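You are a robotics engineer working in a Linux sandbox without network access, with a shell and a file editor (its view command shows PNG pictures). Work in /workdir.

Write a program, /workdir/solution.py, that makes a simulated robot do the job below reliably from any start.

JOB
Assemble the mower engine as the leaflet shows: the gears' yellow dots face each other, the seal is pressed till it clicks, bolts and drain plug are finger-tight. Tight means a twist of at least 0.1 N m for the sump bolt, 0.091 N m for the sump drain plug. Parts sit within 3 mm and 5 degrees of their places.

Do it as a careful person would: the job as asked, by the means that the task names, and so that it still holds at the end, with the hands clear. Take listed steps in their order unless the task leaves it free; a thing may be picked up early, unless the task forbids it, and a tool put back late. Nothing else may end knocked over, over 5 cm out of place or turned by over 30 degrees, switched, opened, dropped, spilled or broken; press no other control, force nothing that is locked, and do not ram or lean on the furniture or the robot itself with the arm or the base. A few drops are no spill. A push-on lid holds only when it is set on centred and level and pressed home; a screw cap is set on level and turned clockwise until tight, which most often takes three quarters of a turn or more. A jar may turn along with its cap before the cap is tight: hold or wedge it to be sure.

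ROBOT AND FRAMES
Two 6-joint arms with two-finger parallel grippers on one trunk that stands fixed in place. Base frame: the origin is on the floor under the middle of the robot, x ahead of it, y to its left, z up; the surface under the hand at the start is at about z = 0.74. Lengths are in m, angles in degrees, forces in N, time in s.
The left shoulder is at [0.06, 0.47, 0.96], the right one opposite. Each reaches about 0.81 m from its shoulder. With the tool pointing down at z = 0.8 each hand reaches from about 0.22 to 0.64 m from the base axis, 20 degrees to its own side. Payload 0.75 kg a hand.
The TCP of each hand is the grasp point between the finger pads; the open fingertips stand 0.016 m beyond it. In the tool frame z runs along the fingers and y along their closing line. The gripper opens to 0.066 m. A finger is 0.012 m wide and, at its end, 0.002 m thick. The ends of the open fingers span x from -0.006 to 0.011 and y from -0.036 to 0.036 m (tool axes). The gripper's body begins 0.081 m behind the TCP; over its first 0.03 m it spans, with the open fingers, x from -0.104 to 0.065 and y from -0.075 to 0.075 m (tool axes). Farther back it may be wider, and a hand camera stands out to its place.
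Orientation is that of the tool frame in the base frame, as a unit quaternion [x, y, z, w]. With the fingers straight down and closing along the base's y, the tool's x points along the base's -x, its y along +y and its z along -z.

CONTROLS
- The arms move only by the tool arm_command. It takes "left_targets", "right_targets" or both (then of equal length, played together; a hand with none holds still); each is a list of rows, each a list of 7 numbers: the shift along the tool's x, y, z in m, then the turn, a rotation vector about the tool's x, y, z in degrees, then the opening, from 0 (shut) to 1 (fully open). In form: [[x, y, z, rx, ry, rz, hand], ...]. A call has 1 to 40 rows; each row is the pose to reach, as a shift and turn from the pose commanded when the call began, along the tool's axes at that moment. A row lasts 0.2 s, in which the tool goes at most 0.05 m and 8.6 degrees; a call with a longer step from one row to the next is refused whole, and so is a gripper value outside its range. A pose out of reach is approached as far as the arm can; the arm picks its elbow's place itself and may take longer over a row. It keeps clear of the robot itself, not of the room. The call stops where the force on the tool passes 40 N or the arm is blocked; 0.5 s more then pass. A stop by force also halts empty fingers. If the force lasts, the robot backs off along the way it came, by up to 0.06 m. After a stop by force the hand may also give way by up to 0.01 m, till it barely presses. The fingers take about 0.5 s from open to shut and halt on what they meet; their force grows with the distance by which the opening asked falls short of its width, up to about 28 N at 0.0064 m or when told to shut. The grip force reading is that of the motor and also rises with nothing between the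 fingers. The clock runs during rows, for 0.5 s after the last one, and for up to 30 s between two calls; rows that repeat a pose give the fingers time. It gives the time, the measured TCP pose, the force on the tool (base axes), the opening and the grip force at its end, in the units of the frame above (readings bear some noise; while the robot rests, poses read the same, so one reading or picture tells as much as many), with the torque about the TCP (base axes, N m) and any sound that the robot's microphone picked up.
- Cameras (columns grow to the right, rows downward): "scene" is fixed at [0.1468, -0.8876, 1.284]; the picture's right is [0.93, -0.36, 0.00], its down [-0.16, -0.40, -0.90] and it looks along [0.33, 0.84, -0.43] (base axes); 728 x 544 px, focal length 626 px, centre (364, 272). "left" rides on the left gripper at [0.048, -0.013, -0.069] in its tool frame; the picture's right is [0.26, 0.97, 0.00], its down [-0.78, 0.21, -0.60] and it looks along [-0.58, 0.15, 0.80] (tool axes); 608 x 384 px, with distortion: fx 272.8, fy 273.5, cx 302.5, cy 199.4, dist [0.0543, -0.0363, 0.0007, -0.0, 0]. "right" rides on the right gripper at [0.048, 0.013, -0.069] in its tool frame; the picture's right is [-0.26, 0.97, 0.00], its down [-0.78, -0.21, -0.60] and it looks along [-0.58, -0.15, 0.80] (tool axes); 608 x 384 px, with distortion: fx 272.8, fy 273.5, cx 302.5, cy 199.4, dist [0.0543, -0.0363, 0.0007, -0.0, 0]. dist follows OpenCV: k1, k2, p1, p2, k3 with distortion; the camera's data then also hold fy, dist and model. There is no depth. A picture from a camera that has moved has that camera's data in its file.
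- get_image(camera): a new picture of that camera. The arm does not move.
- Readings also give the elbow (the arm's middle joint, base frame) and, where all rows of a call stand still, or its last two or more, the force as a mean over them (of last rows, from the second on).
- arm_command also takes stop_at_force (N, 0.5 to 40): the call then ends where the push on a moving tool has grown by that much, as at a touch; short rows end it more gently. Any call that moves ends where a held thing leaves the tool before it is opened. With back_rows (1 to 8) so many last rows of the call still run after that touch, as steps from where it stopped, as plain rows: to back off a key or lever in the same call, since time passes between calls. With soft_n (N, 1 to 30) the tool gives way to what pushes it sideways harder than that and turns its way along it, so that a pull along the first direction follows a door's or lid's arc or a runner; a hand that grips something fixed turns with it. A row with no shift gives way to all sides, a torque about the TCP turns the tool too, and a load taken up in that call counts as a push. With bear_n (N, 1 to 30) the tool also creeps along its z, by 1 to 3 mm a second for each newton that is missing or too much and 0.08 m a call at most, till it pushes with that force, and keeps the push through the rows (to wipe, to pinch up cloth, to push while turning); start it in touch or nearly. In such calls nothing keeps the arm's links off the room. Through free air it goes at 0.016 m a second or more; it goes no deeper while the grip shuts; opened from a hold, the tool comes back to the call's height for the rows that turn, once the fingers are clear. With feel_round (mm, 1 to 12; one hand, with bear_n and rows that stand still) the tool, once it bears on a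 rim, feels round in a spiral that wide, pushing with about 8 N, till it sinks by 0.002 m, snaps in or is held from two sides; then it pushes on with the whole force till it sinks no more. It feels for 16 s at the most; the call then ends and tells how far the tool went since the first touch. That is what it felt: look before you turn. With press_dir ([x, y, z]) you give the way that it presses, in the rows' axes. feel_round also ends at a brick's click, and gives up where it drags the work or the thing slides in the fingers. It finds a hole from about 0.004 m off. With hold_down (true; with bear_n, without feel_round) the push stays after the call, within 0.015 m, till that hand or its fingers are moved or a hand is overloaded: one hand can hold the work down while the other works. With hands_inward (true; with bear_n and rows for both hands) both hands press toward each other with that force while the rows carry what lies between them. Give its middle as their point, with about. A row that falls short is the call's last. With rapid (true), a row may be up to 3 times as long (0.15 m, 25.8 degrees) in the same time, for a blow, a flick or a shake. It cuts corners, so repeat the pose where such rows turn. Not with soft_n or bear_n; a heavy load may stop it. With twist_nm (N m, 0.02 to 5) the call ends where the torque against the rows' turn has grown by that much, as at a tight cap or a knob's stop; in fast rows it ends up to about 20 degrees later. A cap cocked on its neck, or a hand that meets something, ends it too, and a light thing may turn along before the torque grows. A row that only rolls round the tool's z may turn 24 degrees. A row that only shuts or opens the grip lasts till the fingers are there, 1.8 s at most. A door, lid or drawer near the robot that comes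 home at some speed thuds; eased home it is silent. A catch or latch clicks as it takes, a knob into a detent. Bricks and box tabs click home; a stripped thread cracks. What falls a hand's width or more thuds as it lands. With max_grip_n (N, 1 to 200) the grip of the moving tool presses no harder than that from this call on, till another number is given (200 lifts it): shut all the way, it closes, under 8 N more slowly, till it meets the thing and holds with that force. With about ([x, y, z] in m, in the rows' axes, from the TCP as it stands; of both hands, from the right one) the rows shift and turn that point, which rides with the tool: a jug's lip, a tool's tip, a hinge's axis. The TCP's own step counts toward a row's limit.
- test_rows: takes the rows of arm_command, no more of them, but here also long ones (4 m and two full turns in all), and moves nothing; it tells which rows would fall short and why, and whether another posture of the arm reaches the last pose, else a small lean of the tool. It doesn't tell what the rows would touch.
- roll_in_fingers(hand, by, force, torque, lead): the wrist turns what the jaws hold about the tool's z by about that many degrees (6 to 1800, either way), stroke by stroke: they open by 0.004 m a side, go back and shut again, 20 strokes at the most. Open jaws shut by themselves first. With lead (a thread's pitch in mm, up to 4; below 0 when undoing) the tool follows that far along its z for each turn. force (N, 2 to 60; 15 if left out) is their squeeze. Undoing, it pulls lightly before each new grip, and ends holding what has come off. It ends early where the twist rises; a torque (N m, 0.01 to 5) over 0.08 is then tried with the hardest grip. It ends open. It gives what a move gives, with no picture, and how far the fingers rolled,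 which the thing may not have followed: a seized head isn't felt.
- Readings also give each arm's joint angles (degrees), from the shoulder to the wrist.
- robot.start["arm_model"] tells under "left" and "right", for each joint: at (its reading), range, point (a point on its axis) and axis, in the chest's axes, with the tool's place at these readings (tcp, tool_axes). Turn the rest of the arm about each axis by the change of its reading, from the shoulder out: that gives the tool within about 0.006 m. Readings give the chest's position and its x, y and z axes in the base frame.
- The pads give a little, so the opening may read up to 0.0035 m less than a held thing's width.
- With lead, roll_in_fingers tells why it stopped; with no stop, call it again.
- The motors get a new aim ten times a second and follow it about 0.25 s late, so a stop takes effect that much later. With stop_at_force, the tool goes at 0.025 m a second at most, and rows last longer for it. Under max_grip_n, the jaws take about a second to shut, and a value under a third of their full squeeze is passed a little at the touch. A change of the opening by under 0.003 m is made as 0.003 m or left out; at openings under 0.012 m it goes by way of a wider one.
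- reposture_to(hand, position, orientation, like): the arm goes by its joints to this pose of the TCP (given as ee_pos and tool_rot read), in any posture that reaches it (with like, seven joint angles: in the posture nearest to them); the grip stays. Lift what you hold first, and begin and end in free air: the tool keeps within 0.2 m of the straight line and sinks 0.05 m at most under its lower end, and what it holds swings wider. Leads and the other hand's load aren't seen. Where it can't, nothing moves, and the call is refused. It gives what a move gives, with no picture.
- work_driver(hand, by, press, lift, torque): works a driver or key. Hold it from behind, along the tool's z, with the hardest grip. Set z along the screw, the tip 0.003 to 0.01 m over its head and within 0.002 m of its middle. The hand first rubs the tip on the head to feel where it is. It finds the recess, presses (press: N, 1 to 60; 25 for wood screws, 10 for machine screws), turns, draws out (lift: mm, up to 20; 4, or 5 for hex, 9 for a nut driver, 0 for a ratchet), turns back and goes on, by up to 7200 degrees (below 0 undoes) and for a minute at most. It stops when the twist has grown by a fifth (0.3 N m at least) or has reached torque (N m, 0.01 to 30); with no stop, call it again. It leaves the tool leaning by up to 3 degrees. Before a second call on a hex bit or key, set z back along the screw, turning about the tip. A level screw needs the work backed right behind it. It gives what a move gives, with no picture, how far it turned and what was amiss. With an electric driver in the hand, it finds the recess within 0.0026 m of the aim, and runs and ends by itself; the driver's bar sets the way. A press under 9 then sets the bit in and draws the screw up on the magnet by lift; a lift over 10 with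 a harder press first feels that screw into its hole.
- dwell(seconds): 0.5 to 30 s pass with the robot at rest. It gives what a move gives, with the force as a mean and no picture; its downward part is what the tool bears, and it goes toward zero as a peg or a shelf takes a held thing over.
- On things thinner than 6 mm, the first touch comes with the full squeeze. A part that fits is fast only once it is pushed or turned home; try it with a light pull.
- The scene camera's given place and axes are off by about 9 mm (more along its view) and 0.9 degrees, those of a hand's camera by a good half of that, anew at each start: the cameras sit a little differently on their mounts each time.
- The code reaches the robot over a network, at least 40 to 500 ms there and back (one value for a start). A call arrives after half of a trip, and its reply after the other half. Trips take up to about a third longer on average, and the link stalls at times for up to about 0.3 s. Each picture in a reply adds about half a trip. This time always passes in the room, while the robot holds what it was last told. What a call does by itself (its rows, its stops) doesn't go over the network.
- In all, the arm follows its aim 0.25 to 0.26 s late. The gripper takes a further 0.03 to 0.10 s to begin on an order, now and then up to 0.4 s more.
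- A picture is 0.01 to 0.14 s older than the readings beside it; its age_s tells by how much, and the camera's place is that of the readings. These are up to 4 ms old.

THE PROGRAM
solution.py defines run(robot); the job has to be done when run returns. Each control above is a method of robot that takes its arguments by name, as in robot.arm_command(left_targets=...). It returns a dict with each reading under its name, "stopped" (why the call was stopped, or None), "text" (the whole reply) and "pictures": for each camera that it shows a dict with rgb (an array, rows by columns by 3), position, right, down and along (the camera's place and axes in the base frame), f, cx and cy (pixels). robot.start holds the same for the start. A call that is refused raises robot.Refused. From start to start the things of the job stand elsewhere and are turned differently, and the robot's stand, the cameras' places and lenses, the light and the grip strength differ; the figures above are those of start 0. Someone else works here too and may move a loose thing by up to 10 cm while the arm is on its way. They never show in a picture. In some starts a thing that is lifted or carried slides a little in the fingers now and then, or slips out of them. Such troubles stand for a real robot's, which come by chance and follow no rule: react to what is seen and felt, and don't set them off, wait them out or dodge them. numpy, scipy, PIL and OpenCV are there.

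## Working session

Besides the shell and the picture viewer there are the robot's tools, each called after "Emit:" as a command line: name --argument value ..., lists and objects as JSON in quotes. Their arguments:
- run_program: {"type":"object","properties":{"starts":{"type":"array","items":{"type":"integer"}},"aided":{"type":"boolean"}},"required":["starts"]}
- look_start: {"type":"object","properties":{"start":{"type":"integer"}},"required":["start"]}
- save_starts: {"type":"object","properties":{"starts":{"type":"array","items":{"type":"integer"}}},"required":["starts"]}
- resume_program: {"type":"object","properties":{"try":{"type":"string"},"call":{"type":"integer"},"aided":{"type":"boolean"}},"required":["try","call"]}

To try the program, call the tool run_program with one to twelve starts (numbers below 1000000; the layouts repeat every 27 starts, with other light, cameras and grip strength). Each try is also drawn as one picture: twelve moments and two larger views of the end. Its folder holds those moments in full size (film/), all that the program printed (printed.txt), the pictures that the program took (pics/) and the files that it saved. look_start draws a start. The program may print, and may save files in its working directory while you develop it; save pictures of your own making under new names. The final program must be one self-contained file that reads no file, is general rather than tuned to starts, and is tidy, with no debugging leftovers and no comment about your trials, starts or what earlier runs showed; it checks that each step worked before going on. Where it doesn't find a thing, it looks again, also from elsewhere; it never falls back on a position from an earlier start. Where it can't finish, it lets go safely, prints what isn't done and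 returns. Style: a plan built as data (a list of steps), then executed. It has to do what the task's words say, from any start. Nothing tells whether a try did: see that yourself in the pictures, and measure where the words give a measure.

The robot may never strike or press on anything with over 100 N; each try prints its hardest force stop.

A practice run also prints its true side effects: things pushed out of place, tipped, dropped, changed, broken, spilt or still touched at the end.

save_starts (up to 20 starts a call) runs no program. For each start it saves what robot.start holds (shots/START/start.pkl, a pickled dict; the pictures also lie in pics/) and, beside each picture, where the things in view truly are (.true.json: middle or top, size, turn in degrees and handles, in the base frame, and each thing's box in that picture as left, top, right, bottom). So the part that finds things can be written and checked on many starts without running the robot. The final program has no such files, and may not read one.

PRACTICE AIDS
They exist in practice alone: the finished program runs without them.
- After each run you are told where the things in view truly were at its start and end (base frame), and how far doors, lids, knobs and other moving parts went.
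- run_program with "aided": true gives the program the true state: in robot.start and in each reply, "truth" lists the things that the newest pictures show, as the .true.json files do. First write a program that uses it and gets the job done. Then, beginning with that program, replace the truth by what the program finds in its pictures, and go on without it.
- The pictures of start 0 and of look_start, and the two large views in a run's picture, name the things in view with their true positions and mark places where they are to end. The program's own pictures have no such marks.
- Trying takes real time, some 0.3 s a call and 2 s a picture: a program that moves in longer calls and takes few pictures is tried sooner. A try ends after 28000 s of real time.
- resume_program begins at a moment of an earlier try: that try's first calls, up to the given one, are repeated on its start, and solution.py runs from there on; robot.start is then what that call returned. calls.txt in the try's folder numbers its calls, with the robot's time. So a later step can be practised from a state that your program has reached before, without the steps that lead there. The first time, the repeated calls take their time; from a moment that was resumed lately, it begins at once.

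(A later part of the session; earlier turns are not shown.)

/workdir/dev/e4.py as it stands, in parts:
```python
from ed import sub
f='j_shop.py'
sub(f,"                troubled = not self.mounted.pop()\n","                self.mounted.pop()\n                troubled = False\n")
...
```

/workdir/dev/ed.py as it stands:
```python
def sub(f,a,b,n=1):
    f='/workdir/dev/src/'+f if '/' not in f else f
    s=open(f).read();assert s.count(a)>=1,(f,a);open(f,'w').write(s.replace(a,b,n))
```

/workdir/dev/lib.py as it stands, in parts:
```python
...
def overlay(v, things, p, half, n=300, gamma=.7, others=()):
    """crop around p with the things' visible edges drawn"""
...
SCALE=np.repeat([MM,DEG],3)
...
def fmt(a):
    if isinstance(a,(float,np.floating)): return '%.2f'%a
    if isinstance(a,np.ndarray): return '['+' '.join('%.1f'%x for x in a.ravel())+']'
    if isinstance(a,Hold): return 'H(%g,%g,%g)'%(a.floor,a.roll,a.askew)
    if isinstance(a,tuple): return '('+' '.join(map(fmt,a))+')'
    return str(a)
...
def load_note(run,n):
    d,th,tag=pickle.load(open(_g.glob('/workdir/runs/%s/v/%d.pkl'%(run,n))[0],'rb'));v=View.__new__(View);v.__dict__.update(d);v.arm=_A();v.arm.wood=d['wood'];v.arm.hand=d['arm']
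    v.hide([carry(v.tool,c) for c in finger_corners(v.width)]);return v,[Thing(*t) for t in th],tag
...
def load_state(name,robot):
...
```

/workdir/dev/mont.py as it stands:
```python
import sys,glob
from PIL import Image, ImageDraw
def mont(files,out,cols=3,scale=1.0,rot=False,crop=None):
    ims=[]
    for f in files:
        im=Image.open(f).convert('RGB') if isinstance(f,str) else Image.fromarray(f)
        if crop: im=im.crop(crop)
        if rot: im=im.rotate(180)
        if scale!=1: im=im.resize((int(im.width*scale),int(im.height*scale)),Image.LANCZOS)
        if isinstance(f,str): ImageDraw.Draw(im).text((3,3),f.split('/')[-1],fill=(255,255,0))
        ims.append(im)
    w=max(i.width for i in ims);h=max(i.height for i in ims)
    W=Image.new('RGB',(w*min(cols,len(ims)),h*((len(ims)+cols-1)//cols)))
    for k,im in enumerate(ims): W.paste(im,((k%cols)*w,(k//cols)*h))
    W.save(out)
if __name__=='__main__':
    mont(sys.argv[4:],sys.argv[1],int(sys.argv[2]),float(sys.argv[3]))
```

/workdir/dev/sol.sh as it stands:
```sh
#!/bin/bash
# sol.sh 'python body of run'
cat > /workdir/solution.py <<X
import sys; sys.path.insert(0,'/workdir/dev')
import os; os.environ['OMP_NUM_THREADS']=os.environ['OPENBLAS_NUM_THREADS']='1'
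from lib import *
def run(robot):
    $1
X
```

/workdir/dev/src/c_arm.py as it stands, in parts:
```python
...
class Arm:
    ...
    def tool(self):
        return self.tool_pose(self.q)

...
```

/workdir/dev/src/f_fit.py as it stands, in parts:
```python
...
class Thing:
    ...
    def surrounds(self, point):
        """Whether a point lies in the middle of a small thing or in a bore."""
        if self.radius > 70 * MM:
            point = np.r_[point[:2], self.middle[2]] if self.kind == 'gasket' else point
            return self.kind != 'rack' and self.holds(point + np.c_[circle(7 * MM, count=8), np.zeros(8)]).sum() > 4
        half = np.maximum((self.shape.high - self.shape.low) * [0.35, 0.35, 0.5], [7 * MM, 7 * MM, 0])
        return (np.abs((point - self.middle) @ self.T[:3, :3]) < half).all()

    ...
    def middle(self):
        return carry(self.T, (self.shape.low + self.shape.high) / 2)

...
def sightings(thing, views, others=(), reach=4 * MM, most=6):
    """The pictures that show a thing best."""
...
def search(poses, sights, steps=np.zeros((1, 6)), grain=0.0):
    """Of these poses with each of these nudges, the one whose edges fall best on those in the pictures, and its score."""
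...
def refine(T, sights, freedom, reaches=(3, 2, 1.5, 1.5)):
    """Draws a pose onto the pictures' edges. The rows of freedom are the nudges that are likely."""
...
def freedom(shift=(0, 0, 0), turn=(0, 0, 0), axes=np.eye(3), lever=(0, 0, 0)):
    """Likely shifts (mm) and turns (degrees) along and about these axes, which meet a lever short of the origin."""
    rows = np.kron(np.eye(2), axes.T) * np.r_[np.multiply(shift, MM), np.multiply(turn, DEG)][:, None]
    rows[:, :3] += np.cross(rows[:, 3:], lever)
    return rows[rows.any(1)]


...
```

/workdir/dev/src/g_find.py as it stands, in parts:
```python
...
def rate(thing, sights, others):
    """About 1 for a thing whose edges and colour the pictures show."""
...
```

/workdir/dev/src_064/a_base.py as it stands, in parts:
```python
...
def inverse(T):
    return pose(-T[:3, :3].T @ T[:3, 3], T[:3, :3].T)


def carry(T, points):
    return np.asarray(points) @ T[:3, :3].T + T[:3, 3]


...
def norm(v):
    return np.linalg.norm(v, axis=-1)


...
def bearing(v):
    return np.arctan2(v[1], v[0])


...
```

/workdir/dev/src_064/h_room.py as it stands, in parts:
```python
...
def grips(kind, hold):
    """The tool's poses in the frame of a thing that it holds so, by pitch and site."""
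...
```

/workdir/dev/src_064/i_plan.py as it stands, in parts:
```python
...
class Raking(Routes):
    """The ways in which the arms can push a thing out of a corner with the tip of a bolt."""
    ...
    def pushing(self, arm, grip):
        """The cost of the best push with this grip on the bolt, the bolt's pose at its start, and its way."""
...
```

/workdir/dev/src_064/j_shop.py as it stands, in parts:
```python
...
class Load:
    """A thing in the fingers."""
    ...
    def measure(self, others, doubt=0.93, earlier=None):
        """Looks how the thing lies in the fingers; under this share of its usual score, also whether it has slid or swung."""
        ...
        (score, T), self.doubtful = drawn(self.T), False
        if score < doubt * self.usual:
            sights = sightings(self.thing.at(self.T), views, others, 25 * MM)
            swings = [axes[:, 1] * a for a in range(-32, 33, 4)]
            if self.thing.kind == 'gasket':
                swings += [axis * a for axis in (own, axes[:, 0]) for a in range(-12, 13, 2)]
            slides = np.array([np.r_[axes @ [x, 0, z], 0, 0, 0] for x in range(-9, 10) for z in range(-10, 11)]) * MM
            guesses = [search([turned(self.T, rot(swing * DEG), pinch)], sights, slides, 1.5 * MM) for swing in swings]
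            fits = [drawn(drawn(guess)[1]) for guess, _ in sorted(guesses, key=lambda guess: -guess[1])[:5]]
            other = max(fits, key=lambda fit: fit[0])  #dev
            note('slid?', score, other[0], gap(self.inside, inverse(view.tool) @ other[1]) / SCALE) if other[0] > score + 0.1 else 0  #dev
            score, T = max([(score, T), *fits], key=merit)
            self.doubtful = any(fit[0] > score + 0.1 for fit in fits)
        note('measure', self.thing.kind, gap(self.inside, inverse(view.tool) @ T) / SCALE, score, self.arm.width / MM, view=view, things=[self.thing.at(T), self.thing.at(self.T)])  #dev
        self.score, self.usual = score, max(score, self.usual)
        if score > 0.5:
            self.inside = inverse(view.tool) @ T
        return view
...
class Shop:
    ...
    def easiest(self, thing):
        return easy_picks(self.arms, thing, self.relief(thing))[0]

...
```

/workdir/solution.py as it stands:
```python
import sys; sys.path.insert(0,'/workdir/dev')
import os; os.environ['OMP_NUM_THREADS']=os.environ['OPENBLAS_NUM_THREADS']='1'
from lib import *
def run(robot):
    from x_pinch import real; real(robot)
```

```bash
cd /workdir/dev; cat src/e_shapes.py; sed -n 1,110p src/b_camera.py
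```

```text
# ---------------------------------------------------------------------------- shapes

def circle(radius, at=(0, 0), count=None, phase=0.0):
    a = phase + np.linspace(0, 2 * np.pi, count or int(max(16, 4 * radius)), endpoint=False)
    return np.c_[np.cos(a), np.sin(a)] * np.reshape(radius, (-1, 1)) + at


def box(x0, x1, y0, y1):
    return np.array([(x0, y0), (x1, y0), (x1, y1), (x0, y1)], float)


def teeth(count, pitch_radius, phase=0.0):
    a = (np.arange(count)[:, None] + phase + [-0.33, -0.11, 0.11, 0.33]).ravel() * 2 * np.pi / count
    return np.c_[np.cos(a), np.sin(a)] * (pitch_radius + np.tile([-1.7, 1.5, 1.5, -1.7], count))[:, None]


def belt(wheels, grown):
    """The outline of a belt round circles (x, y, radius), grown outward."""
    points = np.vstack([circle(r + grown, (x, y), 120) for x, y, r in wheels]).astype(np.float32)
    return cv2.convexHull(points)[:, 0].astype(float)


class Shape:
    """A solid as maps of its top and bottom, and the edges that show on it. It is drawn in millimetres."""

    CELL = 0.5

    def __init__(self, reach):
        self.reach = reach
        steps = np.arange(-reach, reach + self.CELL / 2, self.CELL)
        self.grid = np.stack(np.meshgrid(steps, steps, indexing='ij'), -1).astype(np.float32)
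        self.top = np.full(self.grid.shape[:2], -1e3, np.float32)
        self.bottom = -self.top
        self.edges, self.walls = np.zeros((0, 9)), np.zeros((0, 6))

    def covered(self, outline):
        mask = np.zeros(self.top.shape, np.uint8)
        cv2.fillPoly(mask, [np.round((outline[:, ::-1] + self.reach) / self.CELL * 16).astype(np.int32)], 1, shift=4)
        return mask > 0

    def line(self, outline, z, outward=0.0, upward=1.0):
        """An edge along a closed, anticlockwise outline."""
        sides = np.roll(outline, -1, 0) - outline
        ends = np.cumsum(norm(sides))
        count = int(np.clip(ends[-1] / 1.3, 14, 40 + ends[-1] / 3))
        way = (np.arange(count) + 0.5) * ends[-1] / count
        i = np.searchsorted(ends, way)
        along = unit(sides[i])
        points = outline[i] + sides[i] - along * (ends[i] - way)[:, None]
        one = np.ones(count)
        self.edges = np.vstack([self.edges, np.c_[points, z * one, along, 0 * one,
                                                  along[:, 1] * outward, -along[:, 0] * outward, upward * one]])
        return self

    def lathe(self, profile, at=(0, 0), shown=True):
        """A turned piece. Its profile (radius, height) runs outward along the bottom, up and back in."""
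        profile = np.array(profile, float)
        radius = norm(self.grid - at)
        sides = np.roll(profile, -1, 0) - profile
        normals = unit(sides)[:, ::-1] * [1, -1]
        for (r, z), (dr, dz), normal, before in zip(profile, sides, normals, np.roll(normals, 1, 0)):
            if dr:
                part = (radius - r) / dr
                within = (part >= 0) & (part <= 1)
                self.top[within] = np.maximum(self.top, z + part * dz)[within]
                self.bottom[within] = np.minimum(self.bottom, z + part * dz)[within]
            if shown and r and normal @ before < 0.9:
                self.line(circle(r, at, 90), z, *unit(normal + before))
            if shown and dz > 2.5 and normal[0] > 0.8:
                heights = (np.arange(int(dz / 1.3)) + 0.5) / int(dz / 1.3)
                self.walls = np.vstack([self.walls] + [(*at, r + t * dr, z + t * dz, *normal) for t in heights])
        return self

    def prism(self, outline, z0, z1, shown='top'):
        within = self.covered(outline)
        self.top[within], self.bottom[within] = np.maximum(self.top[within], z1), np.minimum(self.bottom[within], z0)
        if 'top' in shown:
            self.line(outline, z1, 0.7, 0.7)
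        if 'foot' in shown:
            self.line(outline, z0, 0.9, 0.4)
        if 'corners' in shown:
            for corner, z in itertools.product(outline, np.arange(z0 + 1, z1, 1.5)):
                self.edges = np.vstack([self.edges, (*corner, z, *UP, *unit(corner - outline.mean(0)), 0)])
        return self

    def cut(self, outline, mouth, floor=-1e3):
        within = self.covered(outline)
        self.top[within], self.edges = floor, self.edges[~within[self.cells(self.edges)]]
        return self.line(outline, mouth, -0.7, 0.7)

    def bore(self, radius, at, mouth, floor=-1e3):
        return self.cut(circle(radius, at, 90), mouth, floor)

    def done(self):
        """Drops the edges that other pieces have buried."""
        points, outward = self.edges[:, :3], self.edges[:, 6:]
        beside = points + 0.9 * np.sign(norm(outward[:, :2]))[:, None] * unit(outward * [1, 1, 0]) - 0.4 * UP
        flush = (outward[:, 2] > 0) & (outward[:, 2] < 0.75) & (np.abs(self.heights(beside)[1] - points[:, 2]) < 0.05)
        concave = self.heights(points - 0.9 * outward * [1, 1, 0])[1] > points[:, 2] + 0.4
        self.edges = self.edges[~(flush & ~concave) & ~self.holds(points + outward)]
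        solid = self.top > self.bottom
        corners = np.vstack([np.c_[self.grid[solid], face[solid]] for face in (self.top, self.bottom)])
        self.low, self.high = corners.min(0) * MM, corners.max(0) * MM
        solid[1::2] = solid[:, 1::2] = False
        layers = np.linspace(1, 0, 2 if self.reach > 50 else int((self.high - self.low)[2] / (1.5 * MM)) + 2)
        self.cloud = np.vstack([np.c_[self.grid[solid], (self.bottom + t * (self.top - self.bottom))[solid]] for t in layers]) * MM
        flat = (solid & (cv2.morphologyEx(self.top, cv2.MORPH_GRADIENT, np.ones((5, 5))) < 1.5)).nonzero()
        self.faces = np.c_[self.grid[flat], self.top[flat]][::1 + len(flat[0]) // 200] * MM
        del self.grid
        return self

    def cells(self, points):
        return tuple(np.clip((points[..., k] + self.reach) / self.CELL + 0.5, 0, len(self.top) - 1).astype(int) for k in (0, 1))

    def heights(self, points):
        cells = self.cells(points)
        return self.bottom[cells], self.top[cells]

    def holds(self, points):
        bottom, top = self.heights(points)
        return (points[..., 2] > bottom) & (points[..., 2] < top)

    def blocks(self, points, eye):
        """Which of these points the solid hides from the eye; all in metres, in its own frame."""
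        way = unit(eye - points) + 1e-9
        near, far = (self.low - points) / way, (self.high - points) / way
        enter = np.maximum(np.minimum(near, far).max(1), 0)
        leave = np.minimum(np.maximum(near, far).min(1), norm(eye - points))
        hidden = leave > enter
        if hidden.any():
            count = int(np.clip((leave - enter).max() / (1.2 * MM), 4, 60))
            steps = enter[hidden, None] + (leave - enter)[hidden, None] * (np.arange(count) + 0.5) / count
            hidden[hidden] = self.holds((points[hidden, None] + way[hidden, None] * steps[..., None]) / MM).any(1)
        return hidden

    def silhouette(self, eye):
        """The bounds of a flat shape as the eye sees them: its lower edges where its sides face that way."""
        averted = ((eye / MM - self.edges[:, :3])[:, :2] * self.edges[:, 6:8]).sum(1) < 0
        return np.c_[self.edges[:, :2], self.edges[:, 2] * averted] * MM, self.edges[:, 3:6]

    def outline(self, eye):
        """The edges and contours that the eye sees: points and directions, in metres."""
        centre, radius, z, out, up = self.walls[:, :2], *self.walls[:, 2:].T
        to_eye = eye[:2] / MM - centre
        cosine = (out * radius - up * (eye[2] / MM - z)) / (out * norm(to_eye) + 1e-9)
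        edges = [self.edges]
        for side in (-1, 1):
            a = bearing(to_eye.T) + side * np.arccos(np.clip(cosine, -1, 1))
            u = np.c_[np.cos(a), np.sin(a)]
            contour = np.c_[centre + u * radius[:, None], z, -u * up[:, None], out, u * out[:, None], up]
            edges.append(contour[np.abs(cosine) < 0.9])
        edges = np.vstack(edges)
        edges = edges[~self.blocks((edges[:, :3] + 0.6 * edges[:, 6:]) * MM, eye)]
        return edges[:, :3] * MM, edges[:, 3:6]


def tube(inner, outer, z0, z1):
    return [(inner, z0), (outer, z0), (outer, z1), (inner, z1)]


def hexagon(across_flats):
    return circle(across_flats / np.sqrt(3), count=6)


# The engine's frame stands on the bench under the crank, with x toward the cylinder.
CAM_AT, GOVERNOR_AT, PLUG_AT = (24.25, -53.3), (-37.1, -47.3), (-46.25, -19.45)
DOWELS_AT = [(6.8, 59.1), (-4.2, -99.8)]
BOLTS_AT = [(-46.1, 37.45), (60.8, -92.35), (52.85, 27.5), (-56.8, -79.15)]
WALL = [(0, 0, 55), (*CAM_AT, 49), (*GOVERNOR_AT, 32.5)]
RIM = 71.7


def flange(z0, z1, hollow, shown='top'):
    shape = Shape(168 if z0 else 112).prism(belt(WALL, 3.35), z0, z1, shown)
    for at in DOWELS_AT + BOLTS_AT:
        shape.prism(circle(9.5, at, 60), z0, z1, shown)
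    return shape.cut(belt(WALL, -3.35), z1) if hollow else shape


def crankcase():
    shape = flange(16, RIM, True).prism(box(-93, 99, -127, 81), 0, 16, shown='').prism(belt(WALL, 0), 16, 20, shown='')
    shape.prism(box(57, 165, -32, 32), 0, 66, shown='').prism(box(87, 154, -44, 44), 0, 71, shown='')
    shape.prism(belt([(-3, 0, 38), (22, 0, 18)], 0), 20, 58, shown='')
    shape.lathe([(0, 58), (15, 58), (15, 61.6), (11, 61.6), (11, 117.9), (9, 119.9), (9, 142.9), (6.9, 146), (0, 146)])
    shape.lathe(tube(7.15, 12.2, 20, 39), CAM_AT)
    shape.lathe([(0, 20), (8, 20), (8, 62.8), (3, 62.8), (3, 84.5), (2, 86.5), (0, 86.5)], GOVERNOR_AT)
    for at in DOWELS_AT + BOLTS_AT:
        shape.bore(5.2 if at in DOWELS_AT else 4.25, at, RIM, 58)
    return shape.done()


def gasket():
    shape = flange(0, 1.8, True)
    for at in DOWELS_AT + BOLTS_AT:
        shape.bore(5.6 if at in DOWELS_AT else 4.8, at, 1.8)
    return shape.done()


def cover():
    shape = flange(0, 24.7, False, 'top foot').lathe(tube(0, 10, 24.7, 32.6), CAM_AT).lathe(tube(0, 11.3, 24.7, 30.3), PLUG_AT)
    shape.lathe([(0, 24.7), (23, 24.7), (23, 40.2), (18.3, 40.2), (17.7, 34.5), (0, 34.5)])
    for at in BOLTS_AT:
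        shape.bore(4.47, at, 24.7)
    return shape.bore(11.4, (0, 0), 34.5).bore(6.15, PLUG_AT, 30.3).done()


def camshaft():
    shape = Shape(43).lathe([(0, 0), (4.7, 0), (7, 3), (7, 14), (0, 14)]).lathe(tube(0, 9, 14, 37), shown=False)
    shape.lathe(tube(0, 39, 37, 47), shown=False).line(teeth(52, 39, 0.5), 47).line(circle(3.3, (34, 0)), 47)
    shape.lathe([(0, 47), (10, 47), (10, 49.5), (7, 49.5), (7, 73), (4.7, 76), (0, 76)])
    for at in circle(24.5, count=4, phase=np.pi / 4):
        shape.bore(4.6, at, 47, 46)
    return shape.done()


def governor():
    shape = Shape(26).lathe(tube(3.2, 22.5, 0, 8), shown=False).line(teeth(30, 22.5), 8).lathe(tube(3.2, 6.3, 8, 10.6))
    return shape.prism(box(9, 18.5, -5, 5), 8, 19).prism(box(-18.5, -9, -5, 5), 8, 19).done()


def leaflet():
    shape = Shape(215).prism(box(0, 193, -210, 210), 0, 2)
    for x in range(8, 150, 4):
        within = shape.covered(box(x - 6, x + 4, -210, 210))
        shape.top[within] = x * 1.73
    return shape.done()


def rack():
    shape = Shape(132).prism(box(-37.5, 37.5, -128, 128), 0, 16).prism(box(5.5, 37.5, -33, 128), 16, 32).bore(7.5, (0, -94.5), 16, 5)
    for y in (5, 47, 89):
        shape.bore(5.7, (-20.5, y), 16, 5)
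    for y in (-16, 26, 68, 110):
        shape.bore(4.5, (20, y), 32, 5)
    return shape.done()


def stand(length, span, height, plate):
    shape = Shape(length / 2 + 5).prism(box(-plate / 2, plate / 2, -span / 2, span / 2), 0, 3, shown='')
    for y in (-span / 2, span / 2):
        shape.prism(box(-length / 2, length / 2, y - 3.5, y + 3.5), 0, height)
    return shape.done()


def shapes():
    return {
        'leaflet': leaflet(), 'rack': rack(), 'gasket stand': stand(170, 64, 13.3, 55), 'washer stand': stand(28.5, 26, 11, 28.5),
        'crankcase': crankcase(), 'gasket': gasket(), 'cover': cover(), 'camshaft': camshaft(), 'governor gear': governor(),
        'timing gear': Shape(23).lathe(tube(11.2, 19.5, 0, 14), shown=False).line(teeth(26, 19.5), 14)
                                .bore(11.2, (0, 0), 14).line(circle(2.7, (16.6, 0)), 14).done(),
        'sleeve': Shape(8).lathe([(3.2, 0), (5.9, 0), (6.05, 17), (0, 17), (0, 14), (3.2, 14)]).done(),
        'washer': Shape(19).lathe(tube(11.4, 17.85, 0, 1.8), shown=False).line(circle(11.4), 1.8).line(circle(17.85), 1.8).done(),
        'bearing': Shape(23).lathe(tube(11.15, 22, 0, 12)).line(circle(14.2), 12).line(circle(19.05), 12).done(),
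        'dowel': Shape(7).lathe([(0, 0), (3.9, 0), (5, 1.5), (5, 18.5), (3.9, 20), (0, 20)]).done(),
        'seal': Shape(19).lathe([(11.3, 0), (17, 0), (17.9, 1), (17.9, 7.5), (17.5, 8), (12.5, 8), (11.3, 5)]).line(circle(14.25), 8).line(circle(16.25), 8).done(),
        'pulley': Shape(29).lathe([(9.15, 0), (27, 0), (27, 2), (20, 11), (27, 18.5), (27, 20), (14, 20), (14, 22.9), (9.15, 22.9)]).done(),
        'plug': Shape(12).lathe([(0, 0), (4.5, 0), (6, 3), (6, 8.6), (10.3, 8.6), (10.3, 10.2), (0, 10.2)])
                         .prism(hexagon(16), 10.2, 19.8, shown='top corners foot').done(),
        'bolt': Shape(11).lathe([(0, 0), (2.7, 0), (4.05, 3), (4.05, 16.8), (3.75, 16.9), (3.75, 37.9), (8.5, 37.9), (8.5, 39.3), (0, 39.3)])
                         .prism(hexagon(13), 39.3, 49, shown='top corners').done(),
    }


SHAPES = shapes()
# ---------------------------------------------------------------------------- cameras

class View:
    """A picture with its camera's lens and pose."""

    def __init__(self, picture):
        self.rgb = np.ascontiguousarray(picture['rgb'], np.uint8)
        u, _, vt = np.linalg.svd(np.c_[picture['right'], picture['down'], picture['along']])
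        self.T = pose(picture['position'], u @ vt)
        self.focal = np.array([picture['f'], picture.get('fy', picture['f'])], float) * 1.0027
        self.centre = np.array([picture['cx'] - 0.5, picture['cy']], float)
        self.dist = np.array(picture.get('dist', np.zeros(5)), float)
        self.arm = self.q = self.tool = self.width = self.hidden = None

    @property
    def eye(self):
        return self.T[:3, 3]

    def project(self, points):
        c = (points - self.eye) @ self.T[:3, :3]
        z = np.maximum(c[..., 2], 1e-4)
        x, y = np.clip(c[..., 0] / z, -6, 6), np.clip(c[..., 1] / z, -6, 6)
        k1, k2, p1, p2, _ = self.dist
        r2 = np.minimum(x * x + y * y, 2.2)
        k = 1 + r2 * (k1 + k2 * r2)
        return np.stack([x * k + 2 * p1 * x * y + p2 * (r2 + 2 * x * x),
                         y * k + 2 * p2 * x * y + p1 * (r2 + 2 * y * y)], -1) * self.focal + self.centre

    def hide(self, bodies, margin=3):
        """Marks the pixels that these convex bodies, given by their corners, cover."""
        self.hidden = np.zeros(self.rgb.shape[:2], np.uint8)
        for corners in bodies:
            between = corners[:, None, None] + (corners[None] - corners[:, None])[:, :, None] * np.linspace(0, 1, 7)[:, None]
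            ahead = between[(between - self.eye) @ self.T[:3, 2] > 0.01]
            cv2.fillConvexPoly(self.hidden, cv2.convexHull(np.round(self.project(ahead)).astype(np.int32)), 1)
        self.hidden = cv2.dilate(self.hidden, np.ones((2 * margin + 1,) * 2, np.uint8))

    def sees(self, uv, margin=2):
        """Which pixels lie in the picture and clear of the fingers."""
        rows, cols = self.rgb.shape[:2]
        u, v = uv[..., 0], uv[..., 1]
        inside = (u > margin) & (v > margin) & (u < cols - 1 - margin) & (v < rows - 1 - margin)
        if self.hidden is not None:
            inside &= self.hidden[np.clip(v + 0.5, 0, rows - 1).astype(int), np.clip(u + 0.5, 0, cols - 1).astype(int)] == 0
        return inside

    def tint(self, rgb):
        """Brightness and chroma against those of the bench."""
        return log_colour(rgb) - self.arm.wood

    def plan_view(self, corner, shape, cell, height=BENCH):
        """The picture laid on a level plane, rows along x and columns along y, and where it is valid."""
        grid = np.empty((*shape, 3), np.float32)
        grid[..., 0] = (corner[0] + np.arange(shape[0]) * cell)[:, None]
        grid[..., 1] = (corner[1] + np.arange(shape[1]) * cell)[None]
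        grid[..., 2] = height
        uv = self.project(grid).astype(np.float32)
        return cv2.remap(self.rgb, uv[..., 0], uv[..., 1], cv2.INTER_LINEAR), self.sees(uv)


def sample(image, uv):
    """The image's values at subpixel places."""
    flat = np.asarray(uv, np.float32).reshape(-1, 2)
    count = len(flat)
    flat = np.vstack([flat, np.zeros((-count % 512 if count else 512, 2), np.float32)]).reshape(-1, 512, 2)
    values = cv2.remap(image, flat, None, cv2.INTER_LINEAR, borderMode=cv2.BORDER_REPLICATE)
    return values.reshape(-1, *image.shape[2:])[:count].reshape(*uv.shape[:-1], *image.shape[2:])


def log_colour(rgb):
    """Logs of the ratios of red to green and of green to blue, and of the brightness."""
    return np.log(np.asarray(rgb, np.float32) + 4) @ np.array([[1, 0, 0.3], [-1, 1, 0.5], [0, -1, 0.2]], np.float32)


# ---------------------------------------------------------------------------- calibration

def wood_colour(views):
    """The colour of the bench as one camera renders it."""
    seen = [log_colour(top[valid]) for top, valid in (v.plan_view((0.32, -0.25), (70, 150), 4 * MM) for v in views)]
    seen = np.vstack(seen)
    return np.median(seen[seen[:, 0] > np.median(seen[:, 0])], axis=0)


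def grain_marks(view):
    """Marks in the bench's grain: rough places, rays in the camera's frame and descriptors."""
    cell, size = 0.8 * MM, 720
    corner = view.eye[:2] + view.T[:2, 2] * 0.1 - cell * size / 2
    top, valid = view.plan_view(corner, (size, size), cell)
    woody = valid & (view.tint(cv2.blur(top, (5, 5)))[..., 0] > -0.17)
    weight = woody.astype(np.float32)
    grey = np.log(cv2.cvtColor(top, cv2.COLOR_RGB2GRAY).astype(np.float32) + 8)
    grey = (grey - cv2.blur(grey * weight, (41, 41)) / (cv2.blur(weight, (41, 41)) + 1e-3)) * weight
    grey = np.clip(128 + 350 * grey, 0, 255).astype(np.uint8)
    sift = cv2.SIFT_create(1200, contrastThreshold=0.015, edgeThreshold=8)
    inner = (cv2.blur(weight, (13, 13)) > 0.93).astype(np.uint8)
    marks = list({k.pt: k for k in sift.detect(grey, inner)}.values())
    if len(marks) < 20:
        return None
    for k in marks:
        k.angle = 0
    marks, descriptors = sift.compute(grey, marks)
    places = corner + (np.array([k.pt[::-1] for k in marks]) - 0.25) * cell
    rays = (np.c_[places, np.full(len(places), BENCH)] - view.eye) @ view.T[:3, :3]
    return places.astype(np.float32), rays / rays[:, 2:], descriptors


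def match_marks(a, b):
    """The rays to the marks that two pictures share, or None."""
    cost = (a[2] ** 2).sum(1)[:, None] + (b[2] ** 2).sum(1)[None] - 2 * a[2] @ b[2].T
    for axis in (0, 1):
```

```bash
cd /workdir; grep -h 'slid?' -A1 runs/06[04]_start*/log.txt /dev/null | grep -v '^--' | grep -c slid; for r in runs/06[04]_start*; do grep -A1 'slid?' $r/log.txt | grep measure | awk -v r=$(basename $r) '{print r, $0}' | sed 's/  */ /g' | cut -c1-110; done | grep 'dowel\|sleeve' | head -40
```

```text
141
060_start28 287 402 measure dowel [0.0 -0.0 0.2 0.0 -0.5 0.0] 0.85 8.50 #52
060_start32 335 517 measure dowel [0.1 0.0 -0.1 0.1 0.7 0.0] 0.89 8.60 #55
060_start33 378 645 measure dowel [0.5 0.1 -0.4 -0.0 2.2 -0.0] 0.87 8.70 #65
064_start108 548 1337 measure dowel [0.2 0.1 0.1 0.0 0.4 0.0] 0.84 8.40 #75
064_start122 1253 2330 measure dowel [3.9 -0.1 -0.3 0.0 -1.1 -0.0] 1.04 8.70 #100
064_start122 1255 2332 measure dowel [3.8 -0.2 -0.1 -0.0 -0.6 -0.0] 1.04 8.70 #101
064_start123 525 1087 measure dowel [0.1 -0.1 0.1 0.1 0.6 0.0] 0.72 8.80 #80
064_start123 527 1090 measure dowel [-0.1 -0.0 0.2 0.1 0.4 0.0] 0.81 8.80 #81
064_start129 504 1105 measure dowel [0.3 -0.1 0.3 0.1 0.1 -0.0] 0.86 8.60 #61
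064_start134 483 770 measure dowel [0.1 -0.1 0.2 0.1 -0.0 0.0] 0.88 8.60 #59
064_start134 534 842 measure dowel [4.4 -0.4 7.5 0.2 16.4 -0.1] 1.13 8.60 #65
064_start134 536 844 measure dowel [4.4 -0.6 7.7 0.4 16.4 -0.2] 1.08 8.60 #66
```

```bash
cd /workdir/dev; OMP_NUM_THREADS=1 python - <<'X'
from lib import *
def trial(run,n,state):
    v,th,tag=load_note(run,n);S=load_state('/workdir/runs/%s/s%d.pkl'%(run,state),None)
    fit_,before=th;kind=before.kind
    others=[t for t in S.things if not(t.kind==kind and (t not in S.mounted))]
    axes,pinch,own=v.tool[:3,:3],carry(v.tool,PAD),before.T[:3,2]
    def drawn(T):
        thing,lever=before.at(T),T[:3,3]-pinch
        likely=np.vstack([freedom((0.7,0.3,0.7),(0.5,2,0),axes,lever),np.r_[np.cross(own,lever),own]*DEG])
        thing.T=refine(T,sightings(thing,[v],others,8*MM),likely,(5,3,2,1.5,1.5))
        s=sightings(thing,[v],others)
        return rate(thing,s,others),thing.T,sum(x.count for x in s)
    I=inverse(v.tool)
    def show(tag,f): print(tag,'%.2f'%f[0],'count',f[2],fmt(gap(I@before.T,I@f[1])/SCALE))
    show('local',drawn(before.T))
    sights=sightings(before,[v],others,25*MM)
    for r in (3,5):
        slides=np.array([np.r_[axes@[x,0,z],0,0,0] for x in np.arange(-r,r+.1,.5) for z in np.arange(-r,r+.1,.5)])*MM
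        g,sc=search([before.T],sights,slides,1*MM);f=drawn(drawn(g)[1]);show('near %d %.2f'%(r,sc),f)
    show('logged',drawn(fit_.T))
    print('axis in tool',fmt(I[:3,:3]@own), 'pinch height',carry(inverse(before.T),pinch)/MM)
    return v,[before.at(f[1])]
v,t=trial('064_start134',65,7);a=overlay(v,t,t[0].middle,.025,420)
v,t=trial('064_start134',66,7);b=overlay(v,t,t[0].middle,.025,420);c=overlay(v,[],t[0].middle,.025,420)
cv2.imwrite('/workdir/v/a.png',np.hstack([a,b,c])[...,::-1])
trial('064_start122',100,6)
X
```

```text
local 0.66 count 22 [1.5 -0.1 1.1 0.0 2.9 0.0]
near 3 0.76 1.10 count 22 [1.2 -0.1 1.5 0.0 -0.0 -0.0]
near 5 0.76 1.10 count 22 [1.2 -0.1 1.5 0.0 -0.0 -0.0]
logged 1.09 count 36 [4.4 -0.6 7.6 0.3 16.2 -0.2]
axis in tool [0.6 0.0 -0.8] pinch height [ 0.6   0.35 15.25]
local 0.65 count 23 [1.5 -0.0 1.1 0.0 3.0 0.0]
near 3 0.74 1.03 count 23 [0.7 -0.2 2.3 0.1 -0.4 -0.0]
near 5 0.75 1.01 count 24 [-0.4 -0.2 4.2 0.2 -1.2 -0.0]
logged 1.04 count 37 [4.3 -0.7 7.8 0.5 16.4 -0.3]
axis in tool [0.6 0.0 -0.8] pinch height [ 0.6   0.35 15.25]
local 0.52 count 49 [1.1 -0.2 -0.3 -0.0 0.8 -0.0]
near 3 0.59 1.01 count 52 [3.6 -0.3 0.5 0.1 -0.7 0.0]
near 5 0.61 1.03 count 52 [3.9 -0.1 -0.2 -0.0 -0.8 -0.0]
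logged 1.03 count 52 [3.9 -0.1 -0.3 0.0 -0.9 -0.0]
axis in tool [-1.0 -0.0 -0.0] pinch height [ 0.55 -0.02 13.32]
```

View /workdir/v/a.png

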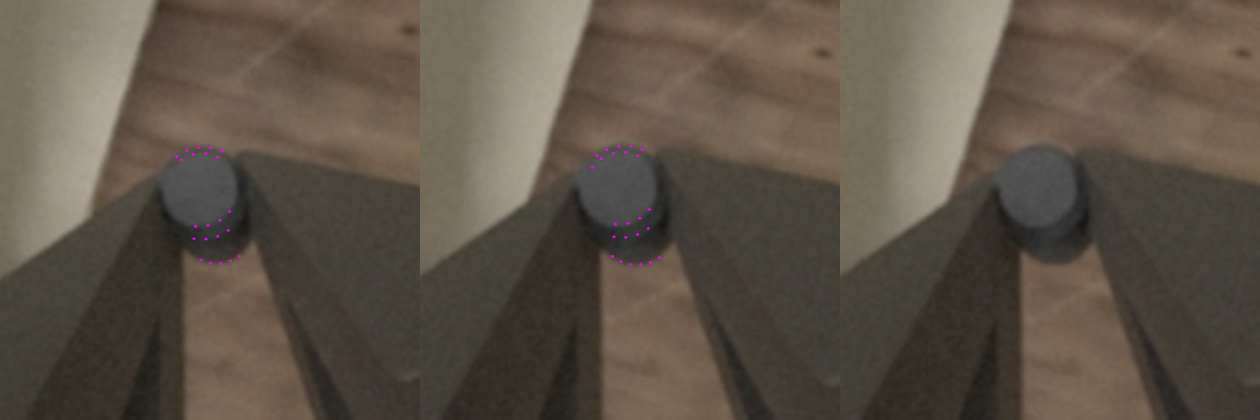

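```bash
cd /workdir/dev; python - <<'X'
from ed import sub
sub('j_shop.py',"""            fits = [drawn(drawn(guess)[1]) for guess, _ in sorted(guesses, key=lambda guess: -guess[1])[:5]]
""","""            guesses = sorted(guesses, key=lambda guess: -guess[1])[:5] + [search([self.T], sights, slides / 3, MM)]
            fits = [drawn(drawn(guess)[1]) for guess, _ in guesses]
""")
sub('f_fit.py',"""        if self.radius > 70 * MM:
            point = np.r_[point[:2], self.middle[2]] if self.kind == 'gasket' else point
            return""","""        point = np.r_[point[:2], self.middle[2]] if self.kind in ('gasket', *SLIM) else point
        if self.radius > 70 * MM:
            return""")
X
cd /workdir; W=190 dev/lg.sh 064_start122 2 2 'haul\|bear \|stock\|at grip\|measure\|shut' | head -70
```

```text
173 ===== 2 governor gear real 786 cpu 80
173 rake with 22.60 now inf right 22.14 H(40.3,0,0)
177 recognise bolt [-0.3 0.6 0 -1.8 0.4 0.7] 1.19 #19
184 recognise bolt [0.7 -0.4 0.1 -0.7 0.2 0] 1.26 #20
188 TROUBLE the right arm was stopped on its way
263 found (bolt [357.9 -109.9 746.0] 83.57 0.96)
263 rake with 22.49 now inf left 18.87 H(40.3,0,0)
266 recognise bolt [0.3 1.0 0 1.8 -1.7 -0.4] 1.25 #23
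274 recognise bolt [-0.2 -0.3 0.2 -0.3 0.3 0] 1.36 #24
281 slid? 0.82 0.94 [0.5 0.4 -0.5 -0.4 9.2 -0.3]
283 stroke of 17.46 [596.7 84.0 740.4] [15.0 56.0 0] 27.93 34.00
292 behind [0.1 0 -1.2 0 0 0.2] [0.5 -0.4 -0.4] #29
294 raked [0.9 5.0 -1.0 0.4 -0.1 0.3] [7.2 -4.9 -2.0] #30
296 slid? 0.84 0.97 [-1.8 0.3 1.4 -1.1 -3.4 -0.1]
298 slid? 0.84 1.03 [-2.0 0.6 3.0 -0.8 -3.0 0]
312 sought [617.5 159.0 749.4] #33
312 TROUBLE the governor gear has rolled away
320 down [-0.9 1.2 -0.2 0.1 0.4 -0.1]
395 found
396 gauge governor gear [-0.5 0 -3.0 0 0.0 0] -3.00 0.00 #36
396 stand left 0.50 0.00
399 gauge governor gear [0.5 0 3.2 0 0 0.1] 3.19 0.46 #37
399 stand left 2.38 0.00
401 gauge governor gear [0.6 -0.1 3.1 0 0.0 0.4] 3.09 0.49 #38
401 TROUBLE the governor gear does not show in its place
473 found
474 gauge governor gear [-0.5 0 -3.0 0 0.0 0] -3.00 0.00 #39
474 stand left 0.51 0.00
477 gauge governor gear [-0.5 0.1 10.1 0 0 -1.1] 10.11 0.47 #40
477 stand left 2.64 0.00
479 gauge governor gear [0.6 0 20.8 0 0 0.1] 20.75 0.48 #41
479 TROUBLE the governor gear does not show in its place
551 found
552 gauge governor gear [-0.5 0 -3.0 0 0.0 0] -3.00 0.00 #42
552 stand left 0.56 0.00
555 gauge governor gear [0 -0.5 8.5 0 0 -0.5] 8.54 0.45 #43
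555 stand left 4.04 0.00
557 gauge governor gear [-0.1 -0.6 -2.1 0 0 0.3] -2.14 0.44 #44
557 TROUBLE the governor gear does not show in its place
629 found
630 gauge governor gear [-0.5 0 -3.0 0 0.0 0] -3.00 0.00 #45
630 stand left 1.02 0.00
633 gauge governor gear [0 -0.5 -2.4 0 0 -0.3] -2.39 0.45 #46
633 stand left 4.94 0.00
635 gauge governor gear [0.3 -0.4 -3.5 0 0.0 -0.7] -3.45 0.48 #47
635 TROUBLE the governor gear does not show in its place
635 FAIL the governor gear could not be fitted
```

```bash
cd /workdir/dev; cat t_see.py; OMP_NUM_THREADS=1 python - <<'X'
from lib import *
S=load_state('/workdir/runs/064_start122/s2.pkl',None)
E=[t for t in S.things if t.kind=='crankcase'][0]
for t in S.things:
    p=carry(inverse(E.T),t.middle)/MM
    if norm(p[:2]-[130,-50])<160: print(t.kind,p, t.middle/MM)
print(E.T)
ims=[]
for n in (29,30,33):
    v,th,tag=load_note('064_start122',n)
    ims.append(overlay(v,th,np.array([.61,.125,.75]),.07,450))
cv2.imwrite('/workdir/v/a.png',np.hstack(ims)[...,::-1])
X
ls /workdir/runs/064_start122
```

```text
"""t_see.py survey.pkl:known.pkl:kind:x:y ... -> crops of the best views at this spot with the fit there"""
from lib import *
ims=[]
for a in sys.argv[1:]:
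    s,kind,x,y=a.split(':')[:4]
    f=(f'/workdir/data/s{s}.pkl',f'/workdir/data/k{s}.pkl') if s.isdigit() else tuple('/workdir/runs/%s/%s%s.pkl'%(s.split('/')[0],w,s.split('/')[1]) for w in('survey','known'))
    A,V,D=load_views(f[0]);K=[Thing(*k) for k in pickle.load(open(f[1],'rb'))[0]]
    p=np.array([float(x),float(y)]);K=[k for k in K if not(k.kind==kind and norm(k.middle[:2]-p)<.03)]
    t=set_on_bench(Thing(kind,pose()));t.T[:2,3]+=p
    F=max((fit(t.at(spun(t.T,r)),V,K,12*MM) for r in (np.arange(0,180,15)*DEG if kind=='governor gear' else [0])),key=lambda f:f.score);F=fit(F,V,K)
    S=sightings(F,V,K);print(a,(F.middle/MM).round(1),'%.2f'%F.score,np.round(F.parts,2),[(int(s.count),round(search([F.T],[s])[1],2),round(s.pixel/MM,2)) for s in S])
    for i,s in enumerate(S[:4]): ims.append(overlay(s.view,[F] if i%2 else [],F.middle,max(F.radius*2,.03),260,others=K))
    ims+=[np.zeros((260,260,3),np.uint8)]*(4-len(S[:4]))
mont(ims,'/workdir/v/a.png',4)
crankcase [ 36. -23.  73.] [476.9  167.02 812.82]
governor gear [162.74 -81.7    9.58] [604.77 110.8  749.41]
timing gear [ 0.   0.  68.6] [440.46 189.32 808.42]
camshaft [ 24.25 -53.3   65.  ] [465.74 136.5  804.82]
[[ 1.   -0.02  0.    0.44]
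 [ 0.02  1.    0.    0.19]
 [ 0.    0.    1.    0.74]
 [ 0.    0.    0.    1.  ]]
calls.txt
film
film.png
known1.pkl
known10.pkl
known2.pkl
known3.pkl
known4.pkl
known5.pkl
known6.pkl
known7.pkl
known8.pkl
known9.pkl
log.txt
pics
printed.txt
s0.pkl
s1.pkl
s10.pkl
s11.pkl
s12.pkl
s13.pkl
s14.pkl
s15.pkl
s16.pkl
s17.pkl
s2.pkl
s3.pkl
s4.pkl
s5.pkl
s6.pkl
s7.pkl
s8.pkl
s9.pkl
solution.py
survey1.pkl
survey10.pkl
survey2.pkl
survey3.pkl
survey4.pkl
survey5.pkl
survey6.pkl
survey7.pkl
survey8.pkl
survey9.pkl
texts.txt
trace.txt
v
```

View /workdir/v/a.png

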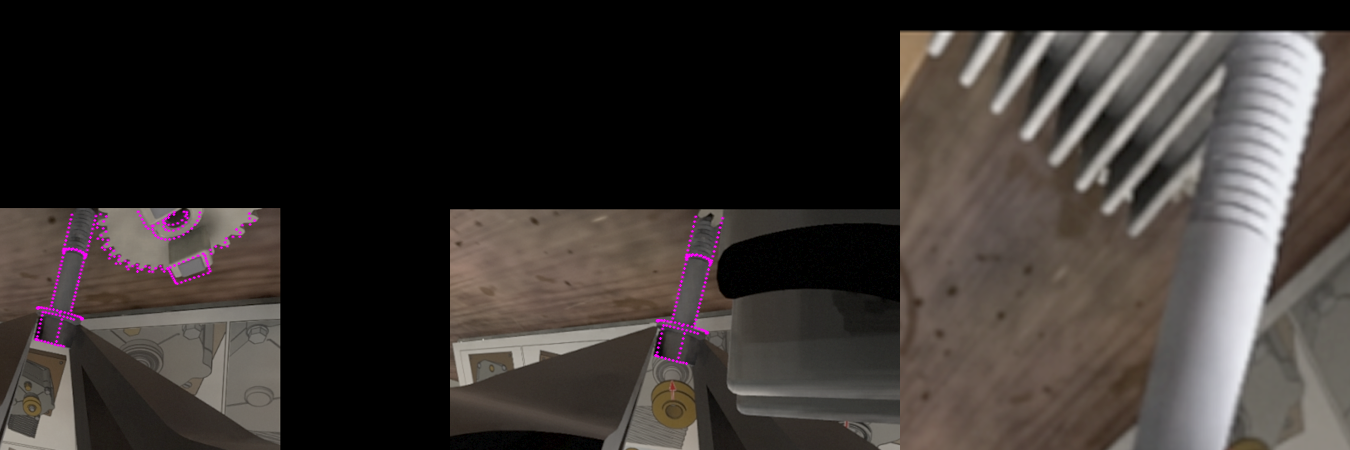

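```bash
cd /workdir/dev; cat t_rake.py | head -30; OMP_NUM_THREADS=1 python - <<'X'
from lib import *
import random
random.seed(20270103)
L=list(range(27));random.shuffle(L);L2=list(range(27));random.shuffle(L2)
seq=[l+27*random.randrange(40,30000) for l in L+L2]
print([(s,s%27) for s in seq]);open('/workdir/data/sequence.txt','w').write(' '.join(map(str,seq)))
S=load_state('/workdir/runs/064_start122/s2.pkl',None)
g=[t for t in S.loose if t.kind=='governor gear'][0];b=min([t for t in S.loose if t.kind=='bolt'],key=lambda b:S.easiest(b).cost)
t0=time.time();R=Raking(S,b,g,np.zeros(3));print(time.time()-t0,R.least)
allS=R.strokes
table=grips('bolt',R.hold)[:,0]
for s in allS:
    R.strokes=[s]
    out=[min((R.pushing(a,gr)[0] for gr in table if 0.45<-gr[2,2]<0.8)) for a in S.arms]
    print('%.1f'%s[0],fmt(s[1]/MM),'dir %.0f'%(bearing(s[2])/DEG),'len %.0f'%(s[3]/MM),fmt(np.array(out)))
X
```

```text
from lib import *
def state(n,upto):
    S=load_shop(n)
    for st in PLAN[:upto]:
        c=[t for t in S.loose if t.kind==st.kind]
        if c: c[0].T=S.place_of(st,st.seat);S.mounted.append(c[0])
    return S
if __name__=='__main__':
  for n in map(int,sys.argv[1:]):
    out=[];t0=time.time()
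    for i in (0,1,2,3,4,5,6,8):
        S=state(n,i)
        for t in S.loose:
            if (t.kind==PLAN[i].kind and i<8) or (i==8 and t.kind not in BROAD):
                if any(rests_on(o,t) for o in S.loose): continue
                c=S.easiest(t).cost;c2=c
                if i==8: c2=easy_picks(S.arms,t,Relief(S.others(t)+[Thing(s.kind,S.place_of(s,s.seat)) for s in PLAN[9:14]]))[0].cost
                if max(c,c2)>8.5: out.append('%s(%.2f,%.2f) %.0f/%.0f'%(t.kind[:4],*t.middle[:2],c,c2))
    print('L%d'%(n%27),n,' '.join(out),flush=True)
[(603037, 19), (532048, 13), (42019, 7), (365542, 16), (458454, 21), (8952, 15), (437028, 6), (190837, 1), (486243, 0), (696744, 9), (540813, 3), (92524, 22), (646535, 20), (275831, 26), (144788, 14), (288289, 10), (164540, 2), (796728, 12), (127329, 24), (365273, 17), (4810, 4), (124532, 8), (215586, 18), (700034, 5), (544061, 11), (506032, 25), (652532, 23), (267083, 26), (554883, 6), (287377, 16), (74668, 13), (593517, 3), (291253, 4), (687773, 2), (592903, 10), (332247, 12), (314143, 25), (514478, 20), (769258, 1), (409450, 22), (241280, 8), (145751, 5), (235778, 14), (549528, 24), (276048, 0), (26290, 19), (671663, 11), (564755, 23), (789352, 7), (19665, 9), (210783, 21), (10950, 15), (211131, 18), (10088, 17)]
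1.4915895462036133 22.599767683786876
15.0 [604.9 140.6 742.0] dir -90 len 58 [20.3 inf]
15.1 [597.6 83.6 742.0] dir 75 len 58 [17.6 inf]
19.0 [591.8 135.6 742.0] dir -90 len 58 [27.3 inf]
19.0 [618.2 136.6 742.0] dir -90 len 58 [22.2 inf]
19.1 [610.5 81.1 742.0] dir 75 len 58 [21.5 inf]
19.1 [585.1 87.9 742.0] dir 75 len 58 [21.7 inf]
```

```bash
cd /workdir/dev; cat t_find.py; export OMP_NUM_THREADS=1; (python t_find.py 128 134 > /tmp/f1.txt 2>&1 &  python t_find.py 118 123 > /tmp/f2.txt 2>&1; wait); cut -c1-260 /tmp/f1.txt /tmp/f2.txt
```

```text
import lib
from lib import *
from cal_runs import mosaic
def report(kind,count,F):
    out=[];bad=len(F)<count
    for i,f in enumerate(F[:count+1]):
        own=[e for e in TR if NAMES[e['name']]==kind]
        d=min([norm(e['centre']-f.middle) for e in own] or [0]) if len(own)==count else 0;z=(f.points(3000)[:,2].min()-BENCH)/MM
        out.append('%s%.2f(%.2f %.2f) z%.0f l%.0f %s'%('' if i<count else '| ',f.score,*getattr(f,'parts',(0,0)),z,lean(f.T)/DEG,'' if d<.014 else '?(%.2f,%.2f)'%tuple(f.middle[:2])))
        bad|=(i<count and (f.score<.85 or d>.014 or (abs(z)>1.5 and kind!='gasket'))) or (i==count and f.score>.6)
    if bad: print('%-13s'%kind,'  '.join(out))
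lib.report=report
for n in map(int,sys.argv[1:]):
  A,V,D=load_views(f'/workdir/data/s{n}.pkl');TR=all_truth(n);t=time.time();print('== start',n)
  K,bench=find_all(V,EVERYTHING,[]);print('  t%.0f'%(time.time()-t),len(K),'bench %.3f x %.3f'%tuple(sorted(norm(bench-np.roll(bench,1,0))[:2])))
  pickle.dump(([(k.kind,k.T,k.score) for k in K],bench),open(f'/workdir/data/k{n}.pkl','wb'))
  im=np.ascontiguousarray(mosaic(V));px=lambda p:(int(1399-(p[1]+.7)/MM),int(699-(p[0]-.2)/MM))
  cv2.polylines(im,[np.array([px(p) for p in bench])],True,(0,255,255))
  for k in K:
    for p in carry(k.T,k.shape.outline(carry(inverse(k.T),k.middle+UP))[0]): cv2.circle(im,px(p),0,(255,0,255))
    cv2.putText(im,k.kind[:6],px(k.middle+[.012,-.008,0]),0,.45,(0,255,255))
  cv2.imwrite(f'/workdir/v/f{n}.png',im[...,::-1])
== start 128
dowel         0.93(0.61 0.98) z0 l0   0.82(0.53 0.96) z0 l0   | 0.53(0.35 0.74) z-3 l92 ?(0.21,-0.23)
  t67 22 bench 0.600 x 1.000
== start 134
  t56 22 bench 0.600 x 1.000
== start 118
  t57 22 bench 0.600 x 1.000
== start 123
  t55 22 bench 0.600 x 1.000
```

```bash
cd /workdir/dev; OMP_NUM_THREADS=1 python - <<'X'
from lib import *
v,th,tag=load_note('064_start134',65);S=load_state('/workdir/runs/064_start134/s7.pkl',None)
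class A: pass
a=A();a.look=lambda:v;a.tool=v.tool;a.width=v.width
L=Load.__new__(Load);L.arm=a;L.thing=th[1];L.inside=inverse(v.tool)@th[1].T;L.usual=1.2;L.hold=HOLDS['dowel'][0]
import lib;lib.note=lambda *a,**k:print(*map(fmt,a))
L.measure([t for t in S.things if not(t.kind=='dowel' and t not in S.mounted)])
X
cp -r src src_071; ./sol.sh "drive(robot)"
```

```text
slid? 0.66 1.13 [4.4 -0.4 7.5 0.2 16.4 -0.1]
measure dowel [1.1 -0.2 1.8 0.1 -0.1 -0.0] 1.10 8.60
```

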